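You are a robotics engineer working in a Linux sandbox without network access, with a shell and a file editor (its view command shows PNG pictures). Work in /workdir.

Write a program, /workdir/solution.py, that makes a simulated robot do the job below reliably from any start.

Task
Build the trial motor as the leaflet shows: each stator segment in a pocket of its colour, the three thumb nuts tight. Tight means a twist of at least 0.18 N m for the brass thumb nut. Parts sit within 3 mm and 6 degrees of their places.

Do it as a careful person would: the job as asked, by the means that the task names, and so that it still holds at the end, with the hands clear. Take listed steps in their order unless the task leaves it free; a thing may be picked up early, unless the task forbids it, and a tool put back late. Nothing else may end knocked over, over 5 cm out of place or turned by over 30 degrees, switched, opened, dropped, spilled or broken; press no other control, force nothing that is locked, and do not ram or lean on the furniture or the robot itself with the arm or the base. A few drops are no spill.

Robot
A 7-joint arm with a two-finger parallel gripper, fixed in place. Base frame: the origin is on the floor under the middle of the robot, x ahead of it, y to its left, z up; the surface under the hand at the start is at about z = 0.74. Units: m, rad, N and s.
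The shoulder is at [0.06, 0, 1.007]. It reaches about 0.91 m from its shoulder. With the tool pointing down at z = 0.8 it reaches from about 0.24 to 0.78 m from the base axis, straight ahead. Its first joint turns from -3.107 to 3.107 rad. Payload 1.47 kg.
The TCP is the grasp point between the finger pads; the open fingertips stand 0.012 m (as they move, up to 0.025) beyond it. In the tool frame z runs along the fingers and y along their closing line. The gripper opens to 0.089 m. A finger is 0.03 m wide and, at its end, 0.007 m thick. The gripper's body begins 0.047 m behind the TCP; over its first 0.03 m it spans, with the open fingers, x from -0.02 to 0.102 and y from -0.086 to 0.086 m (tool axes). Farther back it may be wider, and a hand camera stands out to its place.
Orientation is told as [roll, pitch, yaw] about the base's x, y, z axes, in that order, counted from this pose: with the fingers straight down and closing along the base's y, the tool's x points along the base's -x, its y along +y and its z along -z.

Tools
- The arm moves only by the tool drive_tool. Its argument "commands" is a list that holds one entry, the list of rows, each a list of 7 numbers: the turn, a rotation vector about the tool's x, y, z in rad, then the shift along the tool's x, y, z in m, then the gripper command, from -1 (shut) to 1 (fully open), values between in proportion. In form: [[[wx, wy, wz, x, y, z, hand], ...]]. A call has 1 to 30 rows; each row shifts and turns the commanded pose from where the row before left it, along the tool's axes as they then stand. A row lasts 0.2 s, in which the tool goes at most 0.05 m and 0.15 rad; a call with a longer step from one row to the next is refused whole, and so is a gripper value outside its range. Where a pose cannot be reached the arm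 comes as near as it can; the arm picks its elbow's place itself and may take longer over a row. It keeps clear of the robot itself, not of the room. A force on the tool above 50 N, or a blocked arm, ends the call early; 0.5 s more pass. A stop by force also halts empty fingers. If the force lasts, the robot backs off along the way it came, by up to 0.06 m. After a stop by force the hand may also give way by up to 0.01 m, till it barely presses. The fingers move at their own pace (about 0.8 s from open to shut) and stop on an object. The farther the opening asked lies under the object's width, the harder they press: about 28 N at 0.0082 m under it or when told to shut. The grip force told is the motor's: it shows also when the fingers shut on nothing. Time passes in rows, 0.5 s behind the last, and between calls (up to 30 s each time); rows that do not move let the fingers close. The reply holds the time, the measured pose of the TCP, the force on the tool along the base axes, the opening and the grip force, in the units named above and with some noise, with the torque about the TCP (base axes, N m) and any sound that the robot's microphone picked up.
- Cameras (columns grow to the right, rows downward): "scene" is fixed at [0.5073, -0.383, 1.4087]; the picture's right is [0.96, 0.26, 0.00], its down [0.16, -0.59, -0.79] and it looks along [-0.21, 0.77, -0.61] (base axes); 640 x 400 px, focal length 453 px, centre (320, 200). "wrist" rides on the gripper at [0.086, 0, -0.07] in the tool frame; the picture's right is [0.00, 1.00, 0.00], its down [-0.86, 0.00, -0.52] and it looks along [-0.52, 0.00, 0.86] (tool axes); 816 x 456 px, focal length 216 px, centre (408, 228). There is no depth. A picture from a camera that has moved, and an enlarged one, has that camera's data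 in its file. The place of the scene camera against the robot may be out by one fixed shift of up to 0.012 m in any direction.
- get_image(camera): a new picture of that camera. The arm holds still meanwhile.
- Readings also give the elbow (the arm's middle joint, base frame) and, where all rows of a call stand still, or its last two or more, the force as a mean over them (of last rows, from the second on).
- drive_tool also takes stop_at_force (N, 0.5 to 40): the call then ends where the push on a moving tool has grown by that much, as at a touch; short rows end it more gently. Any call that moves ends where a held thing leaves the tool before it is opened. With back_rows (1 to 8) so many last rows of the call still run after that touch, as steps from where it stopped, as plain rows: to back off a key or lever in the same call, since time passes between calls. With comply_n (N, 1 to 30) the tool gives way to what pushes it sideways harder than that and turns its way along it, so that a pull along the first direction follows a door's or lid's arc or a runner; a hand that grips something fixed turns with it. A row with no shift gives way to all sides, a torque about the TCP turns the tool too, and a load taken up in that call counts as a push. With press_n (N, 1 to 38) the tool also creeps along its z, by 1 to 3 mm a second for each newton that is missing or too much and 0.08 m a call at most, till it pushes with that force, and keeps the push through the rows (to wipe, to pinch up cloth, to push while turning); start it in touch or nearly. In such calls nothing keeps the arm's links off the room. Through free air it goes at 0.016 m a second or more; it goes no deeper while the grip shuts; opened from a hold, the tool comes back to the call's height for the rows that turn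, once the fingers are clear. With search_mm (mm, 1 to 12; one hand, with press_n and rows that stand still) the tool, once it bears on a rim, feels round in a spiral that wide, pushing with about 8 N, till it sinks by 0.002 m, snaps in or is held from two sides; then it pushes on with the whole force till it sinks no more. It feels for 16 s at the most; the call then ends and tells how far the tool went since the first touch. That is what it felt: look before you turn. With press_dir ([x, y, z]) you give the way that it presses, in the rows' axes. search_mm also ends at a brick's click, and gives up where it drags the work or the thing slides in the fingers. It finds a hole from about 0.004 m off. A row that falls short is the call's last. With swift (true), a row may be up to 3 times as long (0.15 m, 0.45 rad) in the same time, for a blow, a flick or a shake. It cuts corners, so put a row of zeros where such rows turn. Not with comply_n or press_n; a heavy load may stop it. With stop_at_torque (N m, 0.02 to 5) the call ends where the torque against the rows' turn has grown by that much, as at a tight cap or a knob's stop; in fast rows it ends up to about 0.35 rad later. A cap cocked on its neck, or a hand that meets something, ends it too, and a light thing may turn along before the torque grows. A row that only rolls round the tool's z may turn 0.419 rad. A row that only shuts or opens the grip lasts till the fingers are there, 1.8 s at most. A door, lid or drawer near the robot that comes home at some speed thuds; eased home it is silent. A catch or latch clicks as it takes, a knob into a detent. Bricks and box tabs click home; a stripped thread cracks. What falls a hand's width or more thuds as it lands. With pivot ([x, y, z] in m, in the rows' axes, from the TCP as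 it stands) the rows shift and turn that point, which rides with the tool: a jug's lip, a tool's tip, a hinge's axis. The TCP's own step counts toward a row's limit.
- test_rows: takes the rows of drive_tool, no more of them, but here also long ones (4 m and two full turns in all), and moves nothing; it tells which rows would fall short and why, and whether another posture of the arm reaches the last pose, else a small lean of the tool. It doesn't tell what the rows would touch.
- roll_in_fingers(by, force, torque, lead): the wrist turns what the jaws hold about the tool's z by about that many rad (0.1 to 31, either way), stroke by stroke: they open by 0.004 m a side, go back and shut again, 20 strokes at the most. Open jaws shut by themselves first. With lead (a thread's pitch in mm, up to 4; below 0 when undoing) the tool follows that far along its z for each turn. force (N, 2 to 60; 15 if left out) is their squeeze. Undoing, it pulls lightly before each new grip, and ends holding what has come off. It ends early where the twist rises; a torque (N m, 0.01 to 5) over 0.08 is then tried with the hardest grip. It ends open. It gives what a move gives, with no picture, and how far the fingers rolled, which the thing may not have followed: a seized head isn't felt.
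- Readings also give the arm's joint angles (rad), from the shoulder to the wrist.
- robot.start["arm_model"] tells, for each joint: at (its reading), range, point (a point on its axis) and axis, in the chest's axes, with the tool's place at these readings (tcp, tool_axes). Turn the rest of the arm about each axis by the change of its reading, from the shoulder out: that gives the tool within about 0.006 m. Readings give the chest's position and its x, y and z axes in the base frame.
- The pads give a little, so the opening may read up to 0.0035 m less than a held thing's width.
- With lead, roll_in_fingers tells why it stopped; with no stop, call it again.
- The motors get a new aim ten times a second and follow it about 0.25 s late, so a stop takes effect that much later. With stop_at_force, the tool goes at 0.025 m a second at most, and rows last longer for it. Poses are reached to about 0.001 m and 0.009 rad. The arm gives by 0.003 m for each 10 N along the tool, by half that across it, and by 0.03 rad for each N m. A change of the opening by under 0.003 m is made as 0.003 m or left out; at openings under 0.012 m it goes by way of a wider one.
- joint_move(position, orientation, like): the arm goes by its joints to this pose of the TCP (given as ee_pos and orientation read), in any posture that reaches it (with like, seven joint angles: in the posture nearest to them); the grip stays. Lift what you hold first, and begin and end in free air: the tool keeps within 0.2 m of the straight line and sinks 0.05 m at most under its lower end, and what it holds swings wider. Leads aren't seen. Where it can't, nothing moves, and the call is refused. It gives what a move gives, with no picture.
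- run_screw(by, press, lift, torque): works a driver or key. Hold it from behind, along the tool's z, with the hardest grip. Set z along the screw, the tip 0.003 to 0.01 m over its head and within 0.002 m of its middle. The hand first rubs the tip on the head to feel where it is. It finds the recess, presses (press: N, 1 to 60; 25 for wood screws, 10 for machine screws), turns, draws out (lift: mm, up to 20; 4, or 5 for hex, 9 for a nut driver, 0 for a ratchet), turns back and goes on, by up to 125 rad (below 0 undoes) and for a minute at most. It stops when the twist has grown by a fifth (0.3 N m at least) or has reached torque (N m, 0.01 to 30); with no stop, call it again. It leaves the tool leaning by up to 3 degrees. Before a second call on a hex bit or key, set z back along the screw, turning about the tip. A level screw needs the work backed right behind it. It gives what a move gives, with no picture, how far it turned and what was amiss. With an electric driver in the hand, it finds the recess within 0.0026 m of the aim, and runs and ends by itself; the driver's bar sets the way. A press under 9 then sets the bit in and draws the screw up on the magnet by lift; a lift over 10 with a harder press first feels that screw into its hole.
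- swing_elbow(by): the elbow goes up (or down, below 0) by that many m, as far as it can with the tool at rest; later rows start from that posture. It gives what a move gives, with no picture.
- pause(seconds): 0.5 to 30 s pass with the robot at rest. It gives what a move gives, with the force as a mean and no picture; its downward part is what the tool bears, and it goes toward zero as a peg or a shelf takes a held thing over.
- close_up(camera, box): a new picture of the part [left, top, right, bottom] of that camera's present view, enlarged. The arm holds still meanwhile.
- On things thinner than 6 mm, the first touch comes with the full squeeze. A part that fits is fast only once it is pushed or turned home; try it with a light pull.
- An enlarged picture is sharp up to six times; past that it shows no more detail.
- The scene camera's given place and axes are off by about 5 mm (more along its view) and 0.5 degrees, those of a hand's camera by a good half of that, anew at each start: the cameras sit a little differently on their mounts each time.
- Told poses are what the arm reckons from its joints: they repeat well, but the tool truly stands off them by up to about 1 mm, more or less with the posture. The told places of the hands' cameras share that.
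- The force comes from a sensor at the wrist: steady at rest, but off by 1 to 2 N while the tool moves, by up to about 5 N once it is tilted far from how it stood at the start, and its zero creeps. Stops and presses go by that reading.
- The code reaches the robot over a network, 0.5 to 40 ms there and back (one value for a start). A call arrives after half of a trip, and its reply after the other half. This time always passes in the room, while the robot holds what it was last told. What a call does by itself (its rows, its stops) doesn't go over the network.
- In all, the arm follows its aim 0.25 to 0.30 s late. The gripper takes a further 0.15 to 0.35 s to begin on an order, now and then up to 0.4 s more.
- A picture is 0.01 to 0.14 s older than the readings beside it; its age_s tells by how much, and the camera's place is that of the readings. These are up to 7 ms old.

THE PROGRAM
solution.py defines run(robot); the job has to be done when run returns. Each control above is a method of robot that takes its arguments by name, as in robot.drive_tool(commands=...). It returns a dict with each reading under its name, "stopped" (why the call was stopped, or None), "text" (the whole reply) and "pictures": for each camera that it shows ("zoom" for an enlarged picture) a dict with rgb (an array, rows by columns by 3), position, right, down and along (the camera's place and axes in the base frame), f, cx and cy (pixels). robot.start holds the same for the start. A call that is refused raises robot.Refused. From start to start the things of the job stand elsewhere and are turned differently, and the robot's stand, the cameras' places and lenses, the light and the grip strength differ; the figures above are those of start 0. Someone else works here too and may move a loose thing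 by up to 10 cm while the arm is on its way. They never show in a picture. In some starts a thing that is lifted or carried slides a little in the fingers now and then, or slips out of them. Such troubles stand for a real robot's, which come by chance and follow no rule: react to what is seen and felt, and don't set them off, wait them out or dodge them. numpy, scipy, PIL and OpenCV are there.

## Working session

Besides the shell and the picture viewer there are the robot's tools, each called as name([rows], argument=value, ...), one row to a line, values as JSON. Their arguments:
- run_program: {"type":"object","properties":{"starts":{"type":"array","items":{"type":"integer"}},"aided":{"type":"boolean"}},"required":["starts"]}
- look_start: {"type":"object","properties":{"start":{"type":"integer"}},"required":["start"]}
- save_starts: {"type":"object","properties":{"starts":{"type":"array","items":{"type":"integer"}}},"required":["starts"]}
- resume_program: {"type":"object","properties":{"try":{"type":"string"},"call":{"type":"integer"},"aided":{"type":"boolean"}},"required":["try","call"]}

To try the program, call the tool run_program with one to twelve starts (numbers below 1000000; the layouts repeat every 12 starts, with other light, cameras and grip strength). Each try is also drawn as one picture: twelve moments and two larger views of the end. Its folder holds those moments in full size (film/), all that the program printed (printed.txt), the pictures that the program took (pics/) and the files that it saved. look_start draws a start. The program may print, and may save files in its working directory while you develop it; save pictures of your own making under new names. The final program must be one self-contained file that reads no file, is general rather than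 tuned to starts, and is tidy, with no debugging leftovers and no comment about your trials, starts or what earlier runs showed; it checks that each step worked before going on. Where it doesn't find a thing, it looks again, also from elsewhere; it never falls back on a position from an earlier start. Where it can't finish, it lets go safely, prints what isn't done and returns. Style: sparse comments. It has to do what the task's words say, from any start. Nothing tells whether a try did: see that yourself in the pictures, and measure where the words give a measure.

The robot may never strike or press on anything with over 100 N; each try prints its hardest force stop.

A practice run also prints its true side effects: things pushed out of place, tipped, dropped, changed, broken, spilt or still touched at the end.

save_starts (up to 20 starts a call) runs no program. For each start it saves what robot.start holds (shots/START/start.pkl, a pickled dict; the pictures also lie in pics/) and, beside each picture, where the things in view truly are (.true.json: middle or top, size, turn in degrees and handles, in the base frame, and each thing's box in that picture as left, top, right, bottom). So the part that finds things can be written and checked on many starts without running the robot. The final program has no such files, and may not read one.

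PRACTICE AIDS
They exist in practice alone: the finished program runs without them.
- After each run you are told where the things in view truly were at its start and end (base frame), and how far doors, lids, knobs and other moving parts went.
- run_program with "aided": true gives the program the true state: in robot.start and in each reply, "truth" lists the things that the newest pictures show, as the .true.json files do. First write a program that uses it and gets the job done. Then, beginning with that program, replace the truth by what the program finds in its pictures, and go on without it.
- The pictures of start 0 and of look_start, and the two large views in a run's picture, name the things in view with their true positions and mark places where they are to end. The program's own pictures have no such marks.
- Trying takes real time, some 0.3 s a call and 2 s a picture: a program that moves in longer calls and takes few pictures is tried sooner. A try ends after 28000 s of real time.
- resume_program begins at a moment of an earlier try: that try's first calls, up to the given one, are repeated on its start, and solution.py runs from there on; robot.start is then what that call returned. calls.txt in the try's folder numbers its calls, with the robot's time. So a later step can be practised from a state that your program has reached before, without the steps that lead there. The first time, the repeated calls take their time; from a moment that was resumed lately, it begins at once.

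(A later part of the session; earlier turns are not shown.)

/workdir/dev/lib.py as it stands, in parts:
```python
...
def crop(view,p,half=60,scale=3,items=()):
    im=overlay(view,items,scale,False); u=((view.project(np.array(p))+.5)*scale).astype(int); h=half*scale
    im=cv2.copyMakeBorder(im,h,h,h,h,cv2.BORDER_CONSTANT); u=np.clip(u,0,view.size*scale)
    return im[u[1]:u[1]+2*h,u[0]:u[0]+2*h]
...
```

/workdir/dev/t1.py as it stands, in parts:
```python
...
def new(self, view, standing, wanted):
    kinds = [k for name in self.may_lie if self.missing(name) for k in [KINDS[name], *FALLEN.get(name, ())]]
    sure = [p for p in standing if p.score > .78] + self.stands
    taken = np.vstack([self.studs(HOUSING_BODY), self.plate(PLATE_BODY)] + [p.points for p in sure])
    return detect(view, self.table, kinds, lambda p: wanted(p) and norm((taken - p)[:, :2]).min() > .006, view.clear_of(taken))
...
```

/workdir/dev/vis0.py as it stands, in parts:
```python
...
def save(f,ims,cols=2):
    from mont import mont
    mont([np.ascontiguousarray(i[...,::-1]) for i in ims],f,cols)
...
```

run_program(starts=[1123,1124,1125,1126,1127,1128,1129,1130,1131,1132,1133,1134])

```text
start 1123: the program ran to its end; ended at 1895 s after 699 calls; force stops 0; side effects: none; picture: runs/081_start1123/film.png
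truly, at the start (base frame, m): trial motor housing middle [0.414, 0.414, 0.794], turned -45.0 degrees; red stator segment middle [0.238, 0.634, 0.762], turned 121.0 degrees; yellow stator segment middle [0.321, 0.57, 0.762], turned 26.0 degrees; blue stator segment middle [0.502, 0.554, 0.762], turned -83.0 degrees; red stator segment middle [0.313, 0.287, 0.762], turned -131.0 degrees; yellow stator segment middle [0.433, 0.667, 0.762], turned 62.0 degrees; blue stator segment middle [0.137, 0.629, 0.762], turned 50.0 degrees; red stator segment middle [0.281, 0.382, 0.762], turned 45.0 degrees; yellow stator segment middle [0.027, 0.658, 0.762], turned 42.0 degrees; blue stator segment middle [0.184, 0.516, 0.762], turned 130.0 degrees; motor bearing middle [0.035, 0.563, 0.748], turned 45.0 degrees; motor bearing middle [0.574, 0.285, 0.748], turned 141.0 degrees; magnet rotor middle [0.69, 0.284, 0.799], turned -120.0 degrees; terminal ring middle [0.47, 0.207, 0.749], turned -30.0 degrees; three-armed end shield middle [0.606, 0.422, 0.749], turned -113.0 degrees; white spacer middle [0.645, 0.137, 0.748], turned 85.0 degrees
truly, at the end (base frame, m): trial motor housing middle [0.414, 0.414, 0.794], turned -45.0 degrees; red stator segment middle [0.443, 0.443, 0.792], turned -45.0 degrees; yellow stator segment middle [0.376, 0.397, 0.792], turned 115.0 degrees; red stator segment middle [0.424, 0.375, 0.792], turned -165.0 degrees; blue stator segment middle [0.39, 0.448, 0.792], turned 35.0 degrees; red stator segment middle [0.375, 0.424, 0.792], turned 75.0 degrees; yellow stator segment middle [0.417, 0.454, 0.792], turned -5.0 degrees; blue stator segment middle [0.396, 0.376, 0.792], turned 155.0 degrees; motor bearing middle [0.414, 0.414, 0.852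], turned -1.0 degrees; magnet rotor middle [0.414, 0.414, 0.819], turned -102.0 degrees; terminal ring middle [0.426, 0.41, 0.822], turned -45.0 degrees; three-armed end shield middle [0.404, 0.405, 0.843], turned -165.0 degrees; white spacer middle [0.347, 0.407, 0.826], turned -28.0 degrees; white spacer middle [0.442, 0.474, 0.826], turned 54.0 degrees; brass thumb nut middle [0.442, 0.474, 0.848], turned 105.0 degrees; brass thumb nut middle [0.452, 0.359, 0.848], turned 92.0 degrees
Trying again, as the red has left the fingers.
Trying again, as the yellow has left the fingers.
The motor is built, and its nuts are tight.

start 1124: the program ran to its end; ended at 1638 s after 633 calls; force stops 0; side effects: none; picture: runs/081_start1124/film.png
truly, at the start (base frame, m): trial motor housing middle [0.535, 0.15, 0.794], turned -90.0 degrees; red stator segment middle [0.391, 0.238, 0.762], turned -167.0 degrees; yellow stator segment middle [0.393, 0.515, 0.762], turned -66.0 degrees; blue stator segment middle [0.7, 0.511, 0.762], turned -126.0 degrees; red stator segment middle [0.398, 0.361, 0.762], turned 118.0 degrees; yellow stator segment middle [0.412, 0.446, 0.762], turned 128.0 degrees; blue stator segment middle [0.329, 0.266, 0.762], turned -111.0 degrees; red stator segment middle [0.507, 0.293, 0.762], turned -22.0 degrees; yellow stator segment middle [0.616, 0.442, 0.762], turned 127.0 degrees; blue stator segment middle [0.601, 0.291, 0.762], turned -130.0 degrees; motor bearing middle [0.691, 0.343, 0.748], turned -75.0 degrees; motor bearing middle [0.578, 0.366, 0.748], turned 47.0 degrees; magnet rotor middle [0.367, 0.045, 0.799], turned 28.0 degrees; terminal ring middle [0.463, -0.117, 0.749], turned 2.0 degrees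; three-armed end shield middle [0.643, -0.043, 0.749], turned -118.0 degrees; white spacer middle [0.538, -0.228, 0.748], turned -30.0 degrees
truly, at the end (base frame, m): trial motor housing middle [0.535, 0.15, 0.794], turned -90.0 degrees; red stator segment middle [0.515, 0.184, 0.792], turned 30.0 degrees; yellow stator segment middle [0.542, 0.11, 0.792], turned -170.0 degrees; blue stator segment middle [0.542, 0.189, 0.792], turned -10.0 degrees; red stator segment middle [0.515, 0.114, 0.792], turned 150.0 degrees; yellow stator segment middle [0.497, 0.164, 0.792], turned 70.0 degrees; blue stator segment middle [0.496, 0.136, 0.792], turned 110.0 degrees; red stator segment middle [0.576, 0.15, 0.792], turned -90.0 degrees; yellow stator segment middle [0.566, 0.176, 0.792], turned -51.0 degrees; blue stator segment middle [0.567, 0.124, 0.792], turned -130.0 degrees; motor bearing middle [0.535, 0.149, 0.852], turned -80.0 degrees; magnet rotor middle [0.535, 0.15, 0.819], turned 43.0 degrees; terminal ring middle [0.542, 0.161, 0.822], turned 30.0 degrees; three-armed end shield middle [0.541, 0.138, 0.843], turned -90.0 degrees; white spacer middle [0.484, 0.192, 0.826], turned 20.0 degrees; white spacer middle [0.599, 0.172, 0.826], turned -134.0 degrees
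The motor is built, and its nuts are tight.

start 1125: the program ran to its end; ended at 1571 s after 607 calls; force stops 0; side effects: none; picture: runs/081_start1125/film.png
truly, at the start (base frame, m): trial motor housing middle [0.449, 0.308, 0.794], turned -45.0 degrees; red stator segment middle [0.539, 0.501, 0.762], turned -23.0 degrees; yellow stator segment middle [0.202, 0.599, 0.762], turned 13.0 degrees; blue stator segment middle [0.313, 0.519, 0.762], turned 129.0 degrees; red stator segment middle [0.581, 0.423, 0.762], turned 39.0 degrees; yellow stator segment middle [0.242, 0.504, 0.762], turned 30.0 degrees; blue stator segment middle [0.124, 0.418, 0.762], turned -175.0 degrees; red stator segment middle [0.119, 0.577, 0.762], turned 20.0 degrees; yellow stator segment middle [0.392, 0.448, 0.762], turned -146.0 degrees; blue stator segment middle [0.194, 0.341, 0.762], turned 38.0 degrees; motor bearing middle [0.151, 0.507, 0.748], turned 105.0 degrees; motor bearing middle [0.341, 0.206, 0.748], turned 152.0 degrees; magnet rotor middle [0.64, -0.07, 0.799], turned 6.0 degrees; terminal ring middle [0.474, 0.077, 0.749], turned -10.0 degrees; three-armed end shield middle [0.658, 0.209, 0.749], turned -29.0 degrees; white spacer middle [0.709, 0.092, 0.748], turned 141.0 degrees
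truly, at the end (base frame, m): trial motor housing middle [0.449, 0.308, 0.794], turned -45.0 degrees; red stator segment middle [0.478, 0.336, 0.792], turned -45.0 degrees; yellow stator segment middle [0.452, 0.348, 0.792], turned -5.0 degrees; blue stator segment middle [0.432, 0.27, 0.792], turned 155.0 degrees; red stator segment middle [0.459, 0.268, 0.792], turned -165.0 degrees; blue stator segment middle [0.426, 0.341, 0.792], turned 35.0 degrees; red stator segment middle [0.409, 0.318, 0.792], turned 75.0 degrees; yellow stator segment middle [0.482, 0.284, 0.792], turned -125.0 degrees; blue stator segment middle [0.489, 0.311, 0.792], turned -84.0 degrees; motor bearing middle [0.45, 0.308, 0.852], turned 161.0 degrees; magnet rotor middle [0.45, 0.308, 0.819], turned 45.0 degrees; terminal ring middle [0.446, 0.321, 0.822], turned 75.0 degrees; three-armed end shield middle [0.462, 0.304, 0.843], turned -45.0 degrees; white spacer middle [0.477, 0.369, 0.826], turned 160.0 degrees; white spacer middle [0.487, 0.253, 0.826], turned 29.0 degrees; brass thumb nut middle [0.487, 0.253, 0.848], turned 9.0 degrees
The motor is built, and its nuts are tight.

start 1126: the program ran to its end; ended at 1765 s after 695 calls; force stops 0; side effects: none; picture: runs/081_start1126/film.png
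truly, at the start (base frame, m): trial motor housing middle [0.449, 0.449, 0.794], turned -45.0 degrees; red stator segment middle [0.232, 0.708, 0.762], turned 140.0 degrees; yellow stator segment middle [0.178, 0.624, 0.762], turned -15.0 degrees; blue stator segment middle [0.306, 0.516, 0.762], turned -53.0 degrees; red stator segment middle [0.374, 0.553, 0.762], turned 150.0 degrees; yellow stator segment middle [0.158, 0.792, 0.762], turned -141.0 degrees; blue stator segment middle [0.564, 0.513, 0.762], turned -120.0 degrees; red stator segment middle [0.067, 0.689, 0.762], turned -83.0 degrees; yellow stator segment middle [0.438, 0.611, 0.762], turned -70.0 degrees; blue stator segment middle [0.262, 0.598, 0.762], turned -66.0 degrees; motor bearing middle [0.14, 0.501, 0.748], turned 81.0 degrees; motor bearing middle [0.263, 0.381, 0.748], turned -53.0 degrees; magnet rotor middle [0.83, 0.162, 0.799], turned -123.0 degrees; terminal ring middle [0.531, 0.247, 0.749], turned -137.0 degrees; three-armed end shield middle [0.644, 0.393, 0.749], turned -42.0 degrees; white spacer middle [0.735, -0.012, 0.748], turned 59.0 degrees
truly, at the end (base frame, m): trial motor housing middle [0.449, 0.449, 0.794], turned -45.0 degrees; red stator segment middle [0.409, 0.46, 0.792], turned 76.0 degrees; yellow stator segment middle [0.453, 0.489, 0.792], turned -5.0 degrees; blue stator segment middle [0.432, 0.412, 0.792], turned 156.0 degrees; red stator segment middle [0.46, 0.409, 0.792], turned -165.0 degrees; yellow stator segment middle [0.412, 0.432, 0.792], turned 115.0 degrees; blue stator segment middle [0.425, 0.483, 0.792], turned 36.0 degrees; red stator segment middle [0.478, 0.478, 0.792], turned -45.0 degrees; yellow stator segment middle [0.483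, 0.426, 0.792], turned -125.0 degrees; blue stator segment middle [0.489, 0.453, 0.792], turned -85.0 degrees; motor bearing middle [0.449, 0.45, 0.852], turned 45.0 degrees; magnet rotor middle [0.449, 0.45, 0.819], turned -93.0 degrees; terminal ring middle [0.439, 0.441, 0.822], turned -165.0 degrees; three-armed end shield middle [0.462, 0.446, 0.843], turned -45.0 degrees; white spacer middle [0.487, 0.394, 0.826], turned 100.0 degrees; white spacer middle [0.477, 0.51, 0.826], turned -19.0 degrees
The motor is built, and its nuts are tight.

start 1127: the program ran to its end; ended at 1543 s after 600 calls; force stops 0; side effects: none; picture: runs/081_start1127/film.png
truly, at the start (base frame, m): trial motor housing middle [0.414, 0.414, 0.794], turned -45.0 degrees; red stator segment middle [0.247, 0.491, 0.762], turned 47.0 degrees; yellow stator segment middle [0.284, 0.691, 0.762], turned 11.0 degrees; blue stator segment middle [0.373, 0.692, 0.762], turned 157.0 degrees; red stator segment middle [0.122, 0.695, 0.762], turned -52.0 degrees; yellow stator segment middle [0.496, 0.496, 0.762], turned -33.0 degrees; blue stator segment middle [0.192, 0.414, 0.762], turned 89.0 degrees; red stator segment middle [0.337, 0.556, 0.762], turned -137.0 degrees; yellow stator segment middle [0.13, 0.54, 0.762], turned -91.0 degrees; blue stator segment middle [0.427, 0.602, 0.762], turned -24.0 degrees; motor bearing middle [0.117, 0.469, 0.748], turned -120.0 degrees; motor bearing middle [0.323, 0.635, 0.748], turned -67.0 degrees; magnet rotor middle [0.797, 0.163, 0.799], turned 37.0 degrees; terminal ring middle [0.423, 0.241, 0.749], turned 138.0 degrees; three-armed end shield middle [0.598, 0.351, 0.749], turned 120.0 degrees; white spacer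 middle [0.491, 0.065, 0.748], turned 36.0 degrees
truly, at the end (base frame, m): trial motor housing middle [0.414, 0.414, 0.794], turned -45.0 degrees; red stator segment middle [0.374, 0.424, 0.792], turned 76.0 degrees; yellow stator segment middle [0.377, 0.396, 0.792], turned 115.0 degrees; blue stator segment middle [0.396, 0.376, 0.792], turned 155.0 degrees; red stator segment middle [0.443, 0.443, 0.792], turned -44.0 degrees; yellow stator segment middle [0.417, 0.455, 0.792], turned -4.0 degrees; blue stator segment middle [0.391, 0.447, 0.792], turned 35.0 degrees; red stator segment middle [0.424, 0.375, 0.792], turned -165.0 degrees; yellow stator segment middle [0.447, 0.39, 0.792], turned -125.0 degrees; blue stator segment middle [0.454, 0.417, 0.792], turned -85.0 degrees; motor bearing middle [0.414, 0.414, 0.852], turned -85.0 degrees; magnet rotor middle [0.414, 0.414, 0.819], turned 67.0 degrees; terminal ring middle [0.405, 0.405, 0.822], turned -165.0 degrees; three-armed end shield middle [0.404, 0.406, 0.843], turned -165.0 degrees; white spacer middle [0.346, 0.408, 0.826], turned 86.0 degrees; white spacer middle [0.452, 0.359, 0.826], turned 38.0 degrees
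The motor is built, and its nuts are tight.

start 1128: the program ran to its end; ended at 1899 s after 738 calls; force stops 0; side effects: none; picture: runs/081_start1128/film.png
truly, at the start (base frame, m): trial motor housing middle [0.308, 0.449, 0.794], turned -45.0 degrees; red stator segment middle [0.45, 0.518, 0.762], turned -33.0 degrees; yellow stator segment middle [0.125, 0.451, 0.762], turned -56.0 degrees; blue stator segment middle [0.125, 0.668, 0.762], turned -125.0 degrees; red stator segment middle [0.214, 0.609, 0.762], turned -87.0 degrees; yellow stator segment middle [0.214, 0.704, 0.762], turned -6.0 degrees; blue stator segment middle [-0.052, 0.567, 0.762], turned -65.0 degrees; red stator segment middle [0.091, 0.533, 0.762], turned 35.0 degrees; yellow stator segment middle [0.347, 0.639, 0.762], turned -59.0 degrees; blue stator segment middle [0.052, 0.685, 0.762], turned -120.0 degrees; motor bearing middle [0.02, 0.504, 0.748], turned 162.0 degrees; motor bearing middle [0.237, 0.367, 0.748], turned 118.0 degrees; magnet rotor middle [0.629, 0.214, 0.799], turned 55.0 degrees; terminal ring middle [0.337, 0.265, 0.749], turned 153.0 degrees; three-armed end shield middle [0.506, 0.388, 0.749], turned 25.0 degrees; white spacer middle [0.463, 0.162, 0.748], turned 165.0 degrees
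truly, at the end (base frame, m): trial motor housing middle [0.308, 0.449, 0.794], turned -45.0 degrees; red stator segment middle [0.268, 0.459, 0.792], turned 75.0 degrees; yellow stator segment middle [0.311, 0.49, 0.792], turned -5.0 degrees; blue stator segment middle [0.291, 0.413, 0.792], turned 155.0 degrees; red stator segment middle [0.318, 0.409, 0.792], turned -165.0 degrees; yellow stator segment middle [0.27, 0.432, 0.792], turned 115.0 degrees; blue stator segment middle [0.284, 0.482, 0.792], turned 35.0 degrees; red stator segment middle [0.336, 0.478, 0.792], turned -45.0 degrees; yellow stator segment middle [0.341, 0.426, 0.792], turned -125.0 degrees; blue stator segment middle [0.348, 0.453, 0.792], turned -85.0 degrees; motor bearing middle [0.307, 0.449, 0.852], turned 30.0 degrees; magnet rotor middle [0.308, 0.449, 0.819], turned 100.0 degrees; terminal ring middle [0.298, 0.441, 0.822], turned -165.0 degrees; three-armed end shield middle [0.305, 0.461, 0.843], turned 75.0 degrees; white spacer middle [0.336, 0.51, 0.826], turned -140.0 degrees; white spacer middle [0.241, 0.443, 0.826], turned -67.0 degrees
Trying again, as the red has left the fingers.
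Trying again, as the red has left the fingers.
Trying again, as the blue has left the fingers.
Trying again, as the ring has slid in the fingers.
Trying again, as the bearing has left the fingers.
Trying again, as the bearing has left the fingers.
The motor is built, and its nuts are tight.

start 1129: the program ran to its end; ended at 1690 s after 631 calls; force stops 0; side effects: none; picture: runs/081_start1129/film.png
truly, at the start (base frame, m): trial motor housing middle [0.535, 0.15, 0.794], turned -90.0 degrees; red stator segment middle [0.42, 0.212, 0.762], turned -99.0 degrees; yellow stator segment middle [0.383, 0.305, 0.762], turned -13.0 degrees; blue stator segment middle [0.502, 0.421, 0.762], turned -105.0 degrees; red stator segment middle [0.569, 0.39, 0.762], turned 73.0 degrees; yellow stator segment middle [0.426, 0.424, 0.762], turned -61.0 degrees; blue stator segment middle [0.607, 0.588, 0.762], turned 0.0 degrees; red stator segment middle [0.411, 0.585, 0.762], turned -130.0 degrees; yellow stator segment middle [0.461, 0.318, 0.762], turned -121.0 degrees; blue stator segment middle [0.653, 0.437, 0.762], turned 59.0 degrees; motor bearing middle [0.645, 0.244, 0.748], turned 135.0 degrees; motor bearing middle [0.339, 0.195, 0.748], turned 38.0 degrees; magnet rotor middle [0.811, -0.165, 0.799], turned -84.0 degrees; terminal ring middle [0.392, 0.06, 0.749], turned 0.0 degrees; three-armed end shield middle [0.58, -0.021, 0.749], turned -162.0 degrees; white spacer middle [0.648, -0.147, 0.748], turned 160.0 degrees
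truly, at the end (base frame, m): trial motor housing middle [0.535, 0.15, 0.794], turned -90.0 degrees; red stator segment middle [0.577, 0.15, 0.792], turned -90.0 degrees; yellow stator segment middle [0.566, 0.176, 0.792], turned -50.0 degrees; blue stator segment middle [0.566, 0.124, 0.792], turned -130.0 degrees; red stator segment middle [0.515, 0.184, 0.792], turned 30.0 degrees; blue stator segment middle [0.496, 0.136, 0.792], turned 110.0 degrees; red stator segment middle [0.515, 0.115, 0.792], turned 150.0 degrees; yellow stator segment middle [0.542, 0.11, 0.792], turned -170.0 degrees; blue stator segment middle [0.542, 0.19, 0.792], turned -10.0 degrees; motor bearing middle [0.536, 0.15, 0.852], turned 135.0 degrees; magnet rotor middle [0.536, 0.15, 0.819], turned -49.0 degrees; terminal ring middle [0.542, 0.161, 0.822], turned 30.0 degrees; three-armed end shield middle [0.522, 0.151, 0.843], turned 150.0 degrees; white spacer middle [0.484, 0.193, 0.826], turned -129.0 degrees; white spacer middle [0.524, 0.084, 0.826], turned 29.0 degrees; white spacer middle [0.598, 0.173, 0.826], turned -109.0 degrees
Trying again, as the red has left the fingers.
The motor is built, and its nuts are tight.

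start 1130: the program ran to its end; ended at 1638 s after 649 calls; force stops 0; side effects: none; picture: runs/081_start1130/film.png
truly, at the start (base frame, m): trial motor housing middle [0.535, 0.1, 0.794], turned -90.0 degrees; red stator segment middle [0.366, 0.419, 0.762], turned 145.0 degrees; yellow stator segment middle [0.513, -0.012, 0.762], turned -9.0 degrees; blue stator segment middle [0.616, 0.497, 0.762], turned 85.0 degrees; red stator segment middle [0.671, 0.002, 0.762], turned 11.0 degrees; yellow stator segment middle [0.571, 0.215, 0.762], turned -71.0 degrees; blue stator segment middle [0.73, 0.344, 0.762], turned 114.0 degrees; red stator segment middle [0.691, 0.253, 0.762], turned 109.0 degrees; yellow stator segment middle [0.645, 0.155, 0.762], turned -159.0 degrees; blue stator segment middle [0.47, 0.323, 0.762], turned -43.0 degrees; motor bearing middle [0.463, 0.392, 0.748], turned -99.0 degrees; motor bearing middle [0.673, 0.069, 0.748], turned 46.0 degrees; magnet rotor middle [0.605, -0.378, 0.799], turned -174.0 degrees; terminal ring middle [0.394, -0.2, 0.749], turned 33.0 degrees; three-armed end shield middle [0.573, -0.133, 0.749], turned -92.0 degrees; white spacer middle [0.333, 0.032, 0.748], turned 121.0 degrees
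truly, at the end (base frame, m): trial motor housing middle [0.535, 0.1, 0.794], turned -90.0 degrees; red stator segment middle [0.514, 0.065, 0.792], turned 150.0 degrees; yellow stator segment middle [0.497, 0.114, 0.792], turned 70.0 degrees; blue stator segment middle [0.542, 0.139, 0.792], turned -10.0 degrees; red stator segment middle [0.515, 0.135, 0.792], turned 30.0 degrees; yellow stator segment middle [0.566, 0.126, 0.792], turned -50.0 degrees; blue stator segment middle [0.497, 0.086, 0.792], turned 110.0 degrees; red stator segment middle [0.576, 0.1, 0.792], turned -90.0 degrees; yellow stator segment middle [0.542, 0.06, 0.792], turned -170.0 degrees; blue stator segment middle [0.566, 0.074, 0.792], turned -130.0 degrees; motor bearing middle [0.536, 0.1, 0.852], turned 45.0 degrees; magnet rotor middle [0.536, 0.1, 0.819], turned -128.0 degrees; terminal ring middle [0.542, 0.11, 0.822], turned 30.0 degrees; three-armed end shield middle [0.542, 0.088, 0.843], turned -90.0 degrees; white spacer middle [0.598, 0.122, 0.826], turned 172.0 degrees; brass thumb nut middle [0.484, 0.143, 0.848], turned -111.0 degrees
The motor is built, and its nuts are tight.

start 1131: the program ran to its end; ended at 1648 s after 621 calls; force stops 0; side effects: none; picture: runs/081_start1131/film.png
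truly, at the start (base frame, m): trial motor housing middle [0.343, 0.414, 0.794], turned -45.0 degrees; red stator segment middle [0.237, 0.575, 0.762], turned -95.0 degrees; yellow stator segment middle [0.164, 0.405, 0.762], turned 5.0 degrees; blue stator segment middle [0.303, 0.651, 0.762], turned -120.0 degrees; red stator segment middle [0.015, 0.536, 0.762], turned -1.0 degrees; yellow stator segment middle [0.161, 0.664, 0.762], turned -103.0 degrees; blue stator segment middle [0.101, 0.598, 0.762], turned 105.0 degrees; red stator segment middle [0.049, 0.678, 0.762], turned 76.0 degrees; yellow stator segment middle [0.422, 0.539, 0.762], turned 176.0 degrees; blue stator segment middle [0.196, 0.719, 0.762], turned -165.0 degrees; motor bearing middle [0.37, 0.571, 0.748], turned -39.0 degrees; motor bearing middle [0.223, 0.275, 0.748], turned 78.0 degrees; magnet rotor middle [0.542, 0.034, 0.799], turned -17.0 degrees; terminal ring middle [0.448, 0.214, 0.749], turned 51.0 degrees; three-armed end shield middle [0.542, 0.337, 0.749], turned -137.0 degrees; white spacer middle [0.601, 0.132, 0.748], turned 35.0 degrees
truly, at the end (base frame, m): trial motor housing middle [0.343, 0.414, 0.794], turned -45.0 degrees; red stator segment middle [0.353, 0.375, 0.792], turned -165.0 degrees; yellow stator segment middle [0.346, 0.454, 0.792], turned -5.0 degrees; blue stator segment middle [0.384, 0.417, 0.792], turned -84.0 degrees; red stator segment middle [0.372, 0.443, 0.792], turned -44.0 degrees; yellow stator segment middle [0.377, 0.39, 0.792], turned -125.0 degrees; blue stator segment middle [0.32, 0.447, 0.792], turned 35.0 degrees; red stator segment middle [0.303, 0.425, 0.792], turned 75.0 degrees; yellow stator segment middle [0.306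, 0.396, 0.792], turned 115.0 degrees; blue stator segment middle [0.325, 0.377, 0.792], turned 156.0 degrees; motor bearing middle [0.343, 0.414, 0.852], turned -45.0 degrees; magnet rotor middle [0.343, 0.414, 0.819], turned 41.0 degrees; terminal ring middle [0.34, 0.427, 0.822], turned 75.0 degrees; three-armed end shield middle [0.333, 0.405, 0.843], turned -165.0 degrees; white spacer middle [0.381, 0.359, 0.826], turned 70.0 degrees; white spacer middle [0.371, 0.475, 0.826], turned 23.0 degrees
Trying again, as the red is not between the fingers.
Trying again, as the yellow has left the fingers.
The motor is built, and its nuts are tight.

start 1132: the program ran to its end; ended at 1682 s after 666 calls; force stops 0; side effects: none; picture: runs/081_start1132/film.png
truly, at the start (base frame, m): trial motor housing middle [0.484, 0.343, 0.794], turned -45.0 degrees; red stator segment middle [0.339, 0.413, 0.762], turned -72.0 degrees; yellow stator segment middle [0.213, 0.519, 0.762], turned -130.0 degrees; blue stator segment middle [0.324, 0.263, 0.762], turned -44.0 degrees; red stator segment middle [0.603, 0.466, 0.762], turned -136.0 degrees; yellow stator segment middle [0.193, 0.459, 0.762], turned -129.0 degrees; blue stator segment middle [0.103, 0.446, 0.762], turned 134.0 degrees; red stator segment middle [0.368, 0.565, 0.762], turned -141.0 degrees; yellow stator segment middle [0.49, 0.516, 0.762], turned 56.0 degrees; blue stator segment middle [0.324, 0.609, 0.762], turned 2.0 degrees; motor bearing middle [0.569, 0.418, 0.748], turned -106.0 degrees; motor bearing middle [0.386, 0.46, 0.748], turned 59.0 degrees; magnet rotor middle [0.874, 0.324, 0.799], turned -164.0 degrees; terminal ring middle [0.542, 0.129, 0.749],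 turned -55.0 degrees; three-armed end shield middle [0.704, 0.262, 0.749], turned -62.0 degrees; white spacer middle [0.724, -0.041, 0.748], turned -99.0 degrees
truly, at the end (base frame, m): trial motor housing middle [0.484, 0.343, 0.794], turned -45.0 degrees; red stator segment middle [0.513, 0.372, 0.792], turned -44.0 degrees; blue stator segment middle [0.526, 0.347, 0.792], turned -85.0 degrees; red stator segment middle [0.446, 0.353, 0.792], turned 75.0 degrees; yellow stator segment middle [0.517, 0.32, 0.792], turned -125.0 degrees; blue stator segment middle [0.467, 0.306, 0.792], turned 155.0 degrees; red stator segment middle [0.495, 0.304, 0.792], turned -165.0 degrees; yellow stator segment middle [0.488, 0.384, 0.792], turned -5.0 degrees; blue stator segment middle [0.461, 0.377, 0.792], turned 35.0 degrees; motor bearing middle [0.484, 0.343, 0.852], turned -111.0 degrees; magnet rotor middle [0.485, 0.343, 0.819], turned -141.0 degrees; terminal ring middle [0.497, 0.339, 0.822], turned -45.0 degrees; three-armed end shield middle [0.497, 0.339, 0.843], turned -45.0 degrees; white spacer middle [0.513, 0.404, 0.826], turned 124.0 degrees; brass thumb nut middle [0.418, 0.337, 0.848], turned -161.0 degrees; brass thumb nut middle [0.523, 0.288, 0.848], turned 5.0 degrees
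The motor is built, and its nuts are tight.

start 1133: the program ran to its end; ended at 1682 s after 665 calls; force stops 0; side effects: none; picture: runs/081_start1133/film.png
truly, at the start (base frame, m): trial motor housing middle [0.449, 0.449, 0.794], turned -45.0 degrees; red stator segment middle [0.292, 0.51, 0.762], turned 128.0 degrees; yellow stator segment middle [0.173, 0.702, 0.762], turned 10.0 degrees; blue stator segment middle [0.401, 0.794, 0.762], turned 98.0 degrees; red stator segment middle [0.106, 0.622, 0.762], turned 162.0 degrees; yellow stator segment middle [0.337, 0.619, 0.762], turned 100.0 degrees; blue stator segment middle [0.476, 0.64, 0.762], turned -105.0 degrees; red stator segment middle [0.35, 0.386, 0.762], turned 20.0 degrees; yellow stator segment middle [0.324, 0.722, 0.762], turned 125.0 degrees; blue stator segment middle [0.126, 0.536, 0.762], turned -103.0 degrees; motor bearing middle [0.253, 0.399, 0.748], turned 95.0 degrees; motor bearing middle [0.361, 0.291, 0.748], turned -135.0 degrees; magnet rotor middle [0.853, 0.196, 0.764], turned -125.0 degrees; terminal ring middle [0.555, 0.22, 0.749], turned 35.0 degrees; three-armed end shield middle [0.708, 0.354, 0.749], turned 36.0 degrees; white spacer middle [0.651, 0.143, 0.748], turned -12.0 degrees
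truly, at the end (base frame, m): trial motor housing middle [0.449, 0.449, 0.794], turned -45.0 degrees; red stator segment middle [0.478, 0.478, 0.792], turned -45.0 degrees; yellow stator segment middle [0.452, 0.49, 0.792], turned -5.0 degrees; blue stator segment middle [0.426, 0.482, 0.792], turned 35.0 degrees; red stator segment middle [0.459, 0.41, 0.792], turned -165.0 degrees; red stator segment middle [0.41, 0.459, 0.792], turned 75.0 degrees; yellow stator segment middle [0.482, 0.426, 0.792], turned -124.0 degrees; blue stator segment middle [0.489, 0.453, 0.792], turned -85.0 degrees; motor bearing middle [0.449, 0.449, 0.852], turned 80.0 degrees; magnet rotor middle [0.449, 0.45, 0.819], turned 4.0 degrees; terminal ring middle [0.446, 0.46, 0.822], turned 75.0 degrees; three-armed end shield middle [0.447, 0.462, 0.843], turned 75.0 degrees; white spacer middle [0.488, 0.394, 0.826], turned 15.0 degrees; white spacer middle [0.478, 0.51, 0.826], turned -59.0 degrees; white spacer middle [0.383, 0.443, 0.826], turned 116.0 degrees; brass thumb nut middle [0.382, 0.443, 0.848], turned 177.0 degrees
Trying again, as the red is not between the fingers.
The motor is built, and its nuts are tight.

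start 1134: the program ran to its end; ended at 1728 s after 672 calls; force stops 0; side effects: none; picture: runs/081_start1134/film.png
truly, at the start (base frame, m): trial motor housing middle [0.378, 0.449, 0.794], turned -45.0 degrees; red stator segment middle [0.221, 0.427, 0.762], turned -35.0 degrees; yellow stator segment middle [0.294, 0.251, 0.762], turned -129.0 degrees; blue stator segment middle [0.015, 0.661, 0.762], turned -30.0 degrees; red stator segment middle [0.333, 0.675, 0.762], turned 76.0 degrees; yellow stator segment middle [0.175, 0.39, 0.762], turned -96.0 degrees; blue stator segment middle [0.445, 0.589, 0.762], turned 31.0 degrees; red stator segment middle [0.16, 0.811, 0.762], turned 131.0 degrees; yellow stator segment middle [0.258, 0.725, 0.762], turned 5.0 degrees; blue stator segment middle [0.484, 0.542, 0.762], turned -9.0 degrees; motor bearing middle [0.281, 0.346, 0.748], turned -173.0 degrees; motor bearing middle [0.16, 0.53, 0.748], turned 113.0 degrees; magnet rotor middle [0.788, 0.199, 0.764], turned -119.0 degrees; terminal ring middle [0.431, 0.208, 0.749], turned -177.0 degrees; three-armed end shield middle [0.573, 0.37, 0.749], turned -73.0 degrees; white spacer middle [0.724, 0.355, 0.748], turned -71.0 degrees
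truly, at the end (base frame, m): trial motor housing middle [0.378, 0.449, 0.794], turned -45.0 degrees; red stator segment middle [0.407, 0.478, 0.792], turned -45.0 degrees; yellow stator segment middle [0.412, 0.425, 0.792], turned -125.0 degrees; blue stator segment middle [0.419, 0.453, 0.792], turned -85.0 degrees; red stator segment middle [0.339, 0.46, 0.792], turned 74.0 degrees; yellow stator segment middle [0.382, 0.49, 0.792], turned -5.0 degrees; blue stator segment middle [0.355, 0.483, 0.792], turned 35.0 degrees; red stator segment middle [0.389, 0.41, 0.792], turned -165.0 degrees; yellow stator segment middle [0.341, 0.432, 0.792], turned 116.0 degrees; blue stator segment middle [0.361, 0.413, 0.792], turned 155.0 degrees; motor bearing middle [0.379, 0.449, 0.852], turned 90.0 degrees; magnet rotor middle [0.379, 0.449, 0.819], turned -108.0 degrees; terminal ring middle [0.37, 0.441, 0.822], turned -165.0 degrees; three-armed end shield middle [0.391, 0.445, 0.843], turned -45.0 degrees; white spacer middle [0.407, 0.51, 0.826], turned -49.0 degrees; white spacer middle [0.416, 0.394, 0.826], turned 26.0 degrees
Trying again, as the yellow is not between the fingers.
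The motor is built, and its nuts are tight.
```

```bash
cd /workdir; md5sum solution.py runs/081_start1128/solution.py; ls runs/081_start1128 runs/081_start1128/film; ls runs/081_start1128/pics | tail -6; grep -n "roll" runs/081_start1128/calls.txt | tail -5 | cut -c1-300
```

```text
a4afa3d4a553c1f9a12d5e8c56367bdb  solution.py
a4afa3d4a553c1f9a12d5e8c56367bdb  runs/081_start1128/solution.py
runs/081_start1128:
calls.txt
film
film.png
pics
printed.txt
solution.py

runs/081_start1128/film:
00_0s.png
01_43s.png
02_123s.png
03_175s.png
04_275s.png
05_386s.png
06_598s.png
07_825s.png
08_1030s.png
09_1242s.png
10_1628s.png
11_1899s.png
725_zoom.json
725_zoom.png
732_zoom.json
732_zoom.png
747_zoom.json
747_zoom.png
700:700 1771.7 s roll_in_fingers
706:706 1806.4 s roll_in_fingers
712:712 1827.2 s roll_in_fingers
718:718 1850.7 s roll_in_fingers
726:726 1875.0 s roll_in_fingers
```

View /workdir/runs/081_start1128/film.png

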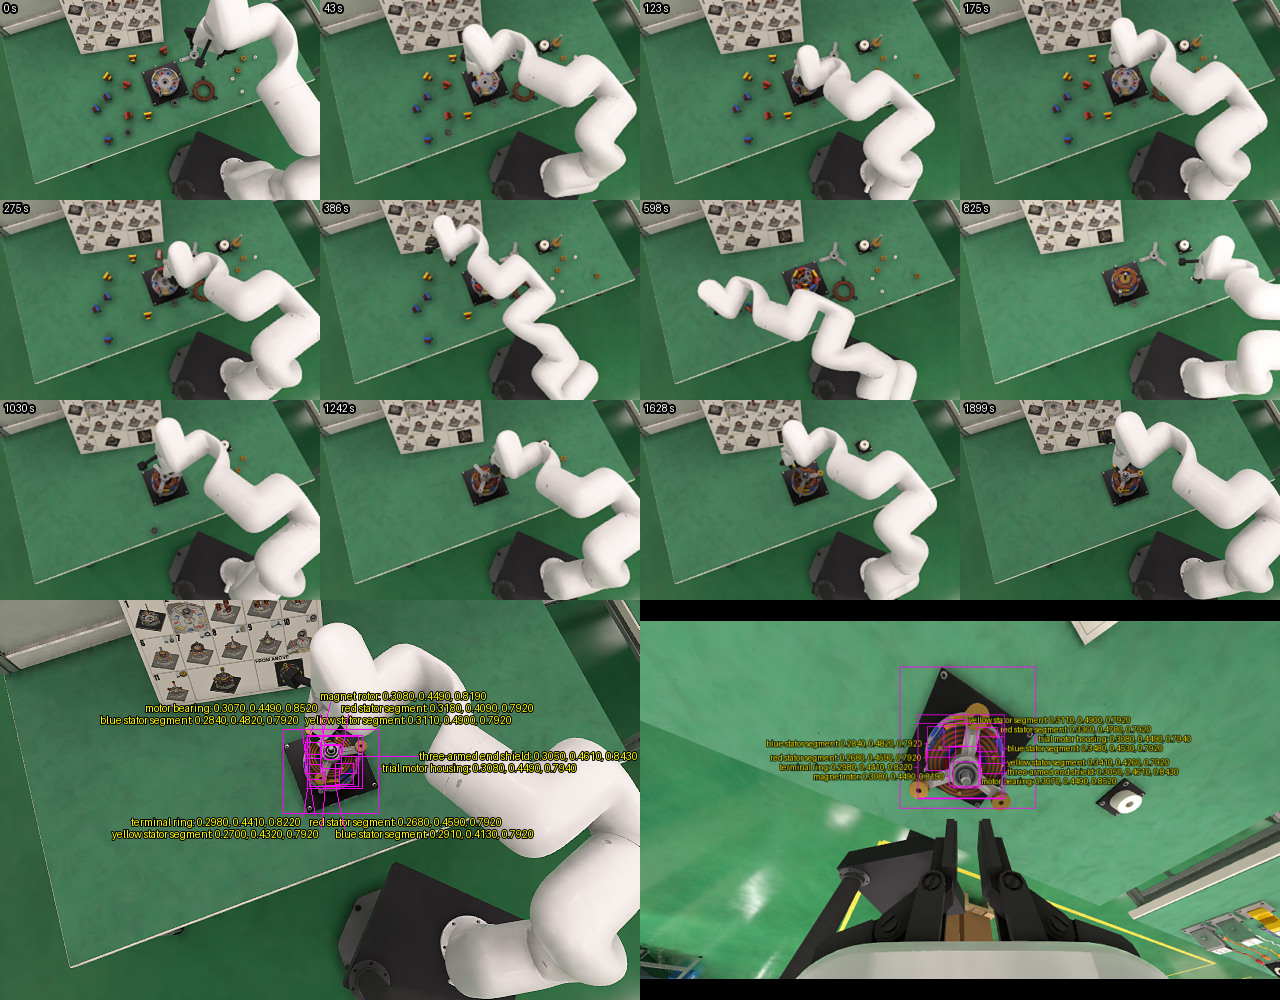

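```bash
cd /workdir; python3 - <<'EOF'
from PIL import Image, ImageDraw
import glob
out=Image.new('RGB',(4*380,3*380))
for i,d in enumerate(sorted(glob.glob('runs/081_*'))):
    im=Image.open(d+'/film.png').crop((870,640,1060,830)).resize((380,380),Image.LANCZOS)
    ImageDraw.Draw(im).text((4,4),d[-4:],fill='white')
    out.paste(im,(i%4*380,i//4*380))
out.save('v/end081.png')
EOF
for d in runs/081_*; do echo $d $(grep -c roll_in $d/calls.txt) $(grep -c "left the fingers" $d/printed.txt) $(grep -c "slid" $d/printed.txt) $(grep -c "not between" $d/printed.txt); done
```

```text
runs/081_start1123 18 2 0 0
runs/081_start1124 18 0 0 0
runs/081_start1125 18 0 0 0
runs/081_start1126 18 0 0 0
runs/081_start1127 18 0 0 0
runs/081_start1128 18 5 1 0
runs/081_start1129 18 1 0 0
runs/081_start1130 18 0 0 0
runs/081_start1131 19 1 0 1
runs/081_start1132 18 0 0 0
runs/081_start1133 18 0 0 1
runs/081_start1134 18 0 0 1
```

View /workdir/v/end081.png

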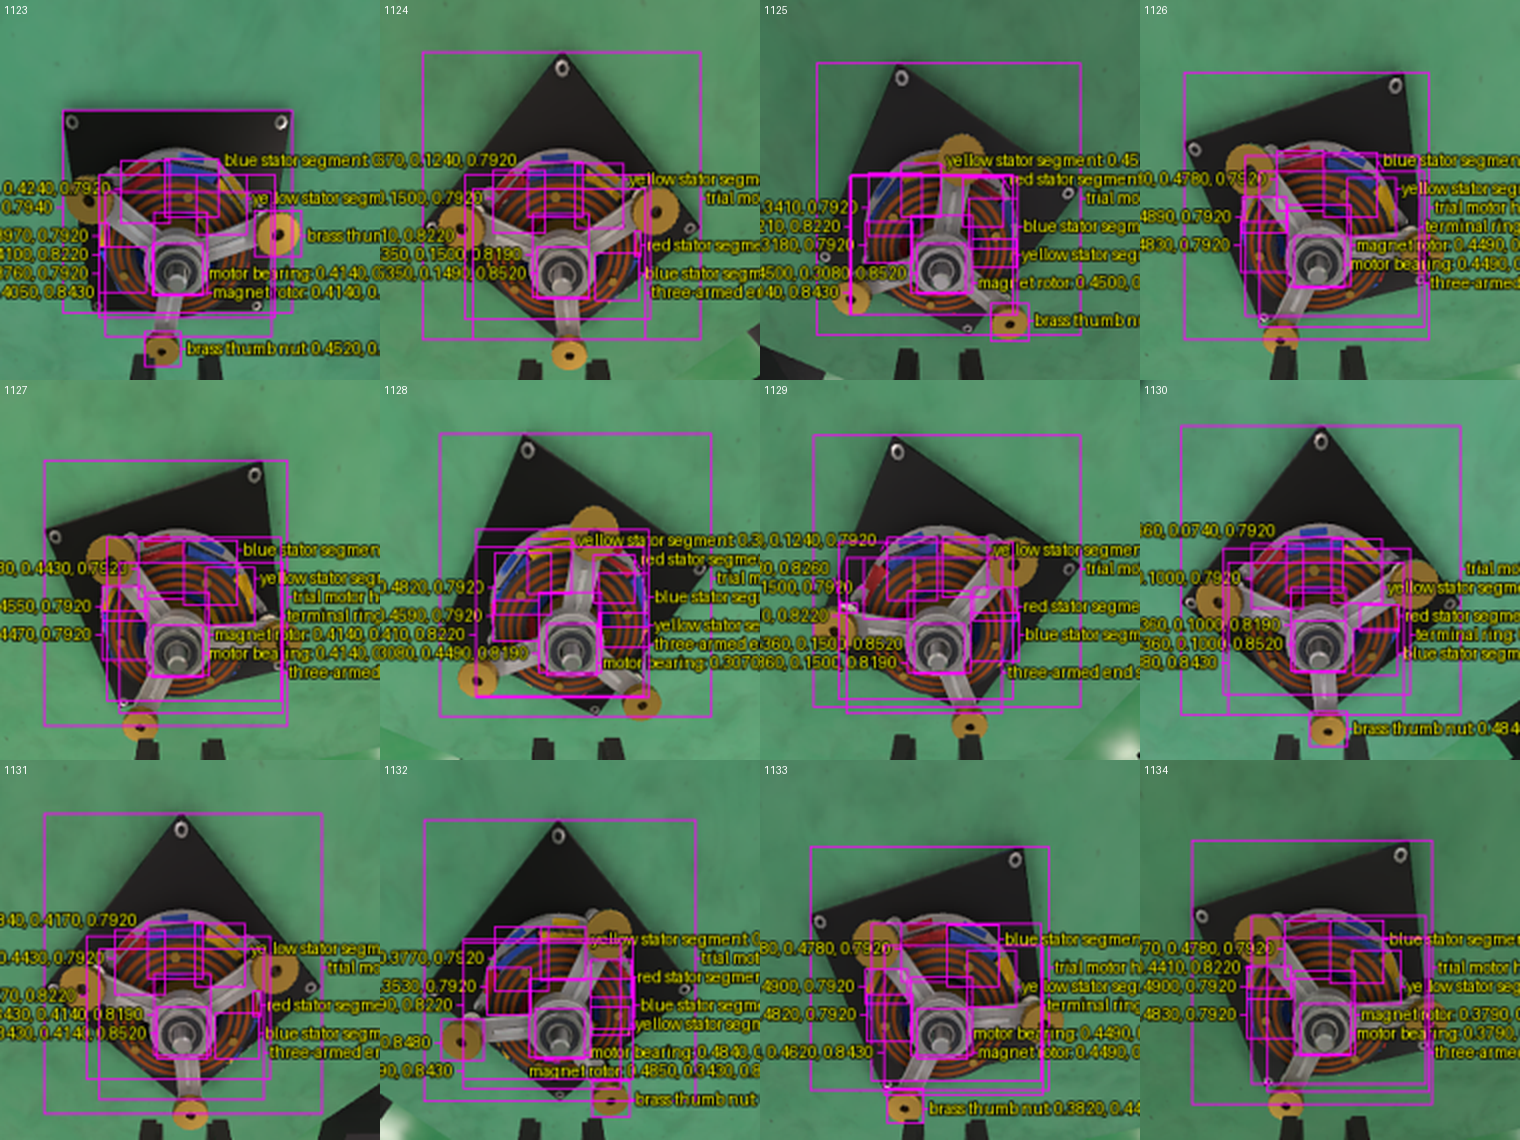

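```bash
cd /workdir; python3 - <<'EOF'
from PIL import Image, ImageDraw
import glob
out=Image.new('RGB',(3*520,2*330))
for i,s in enumerate((1126,1127,1134)):
    d=f'runs/081_start{s}'
    f=sorted(glob.glob(d+'/pics/*_zoom.png'))[-1]
    im=Image.open(f).convert('RGB'); im.thumbnail((520,330)); ImageDraw.Draw(im).text((4,4),f[-24:],fill='white'); out.paste(im,(i*520,0))
    f=sorted(glob.glob(d+'/film/*.png'))[-1]
    im=Image.open(f).convert('RGB'); w,h=im.size
    im=im.crop((w*.35,h*.2,w*.7,h*.56)).resize((520,330),Image.LANCZOS); ImageDraw.Draw(im).text((4,4),str(s),fill='white'); out.paste(im,(i*520,330))
out.save('v/end081b.png')
EOF
```

```text
(no output)
```

View /workdir/v/end081b.png

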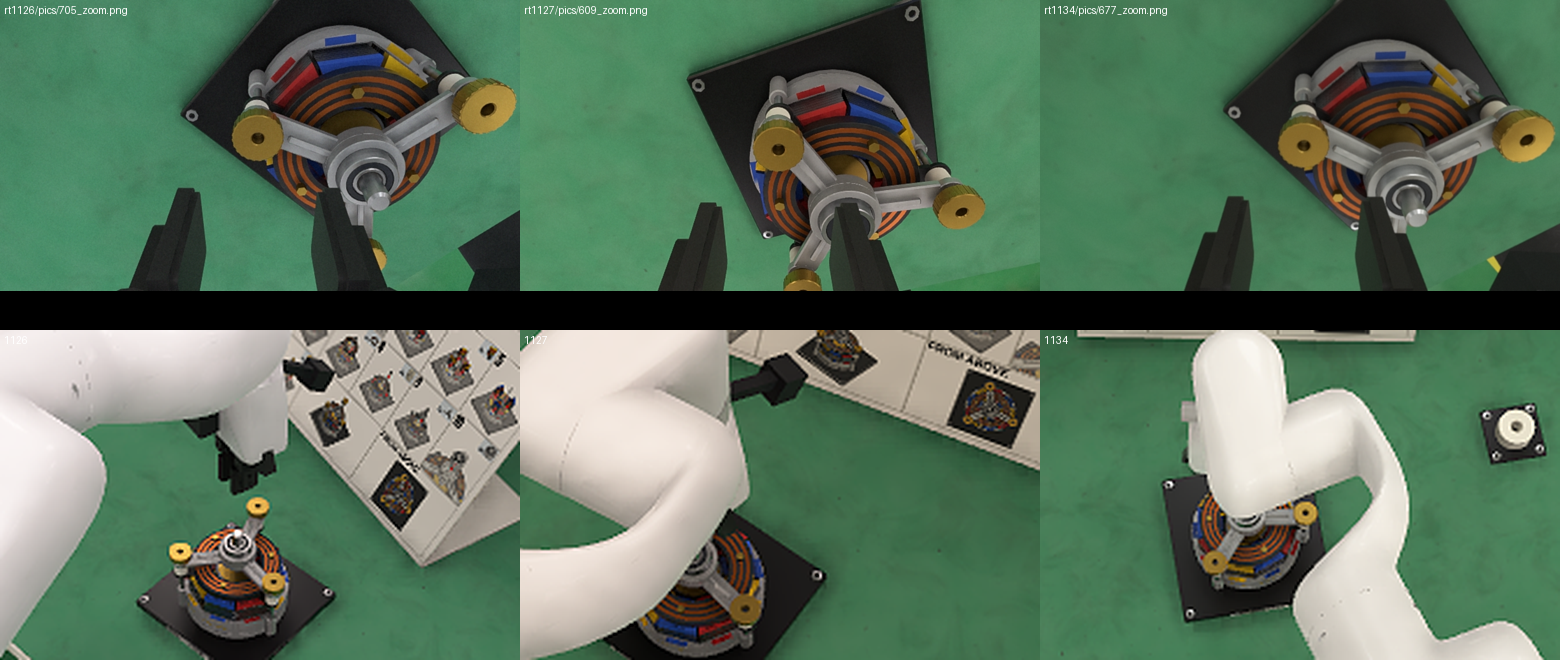

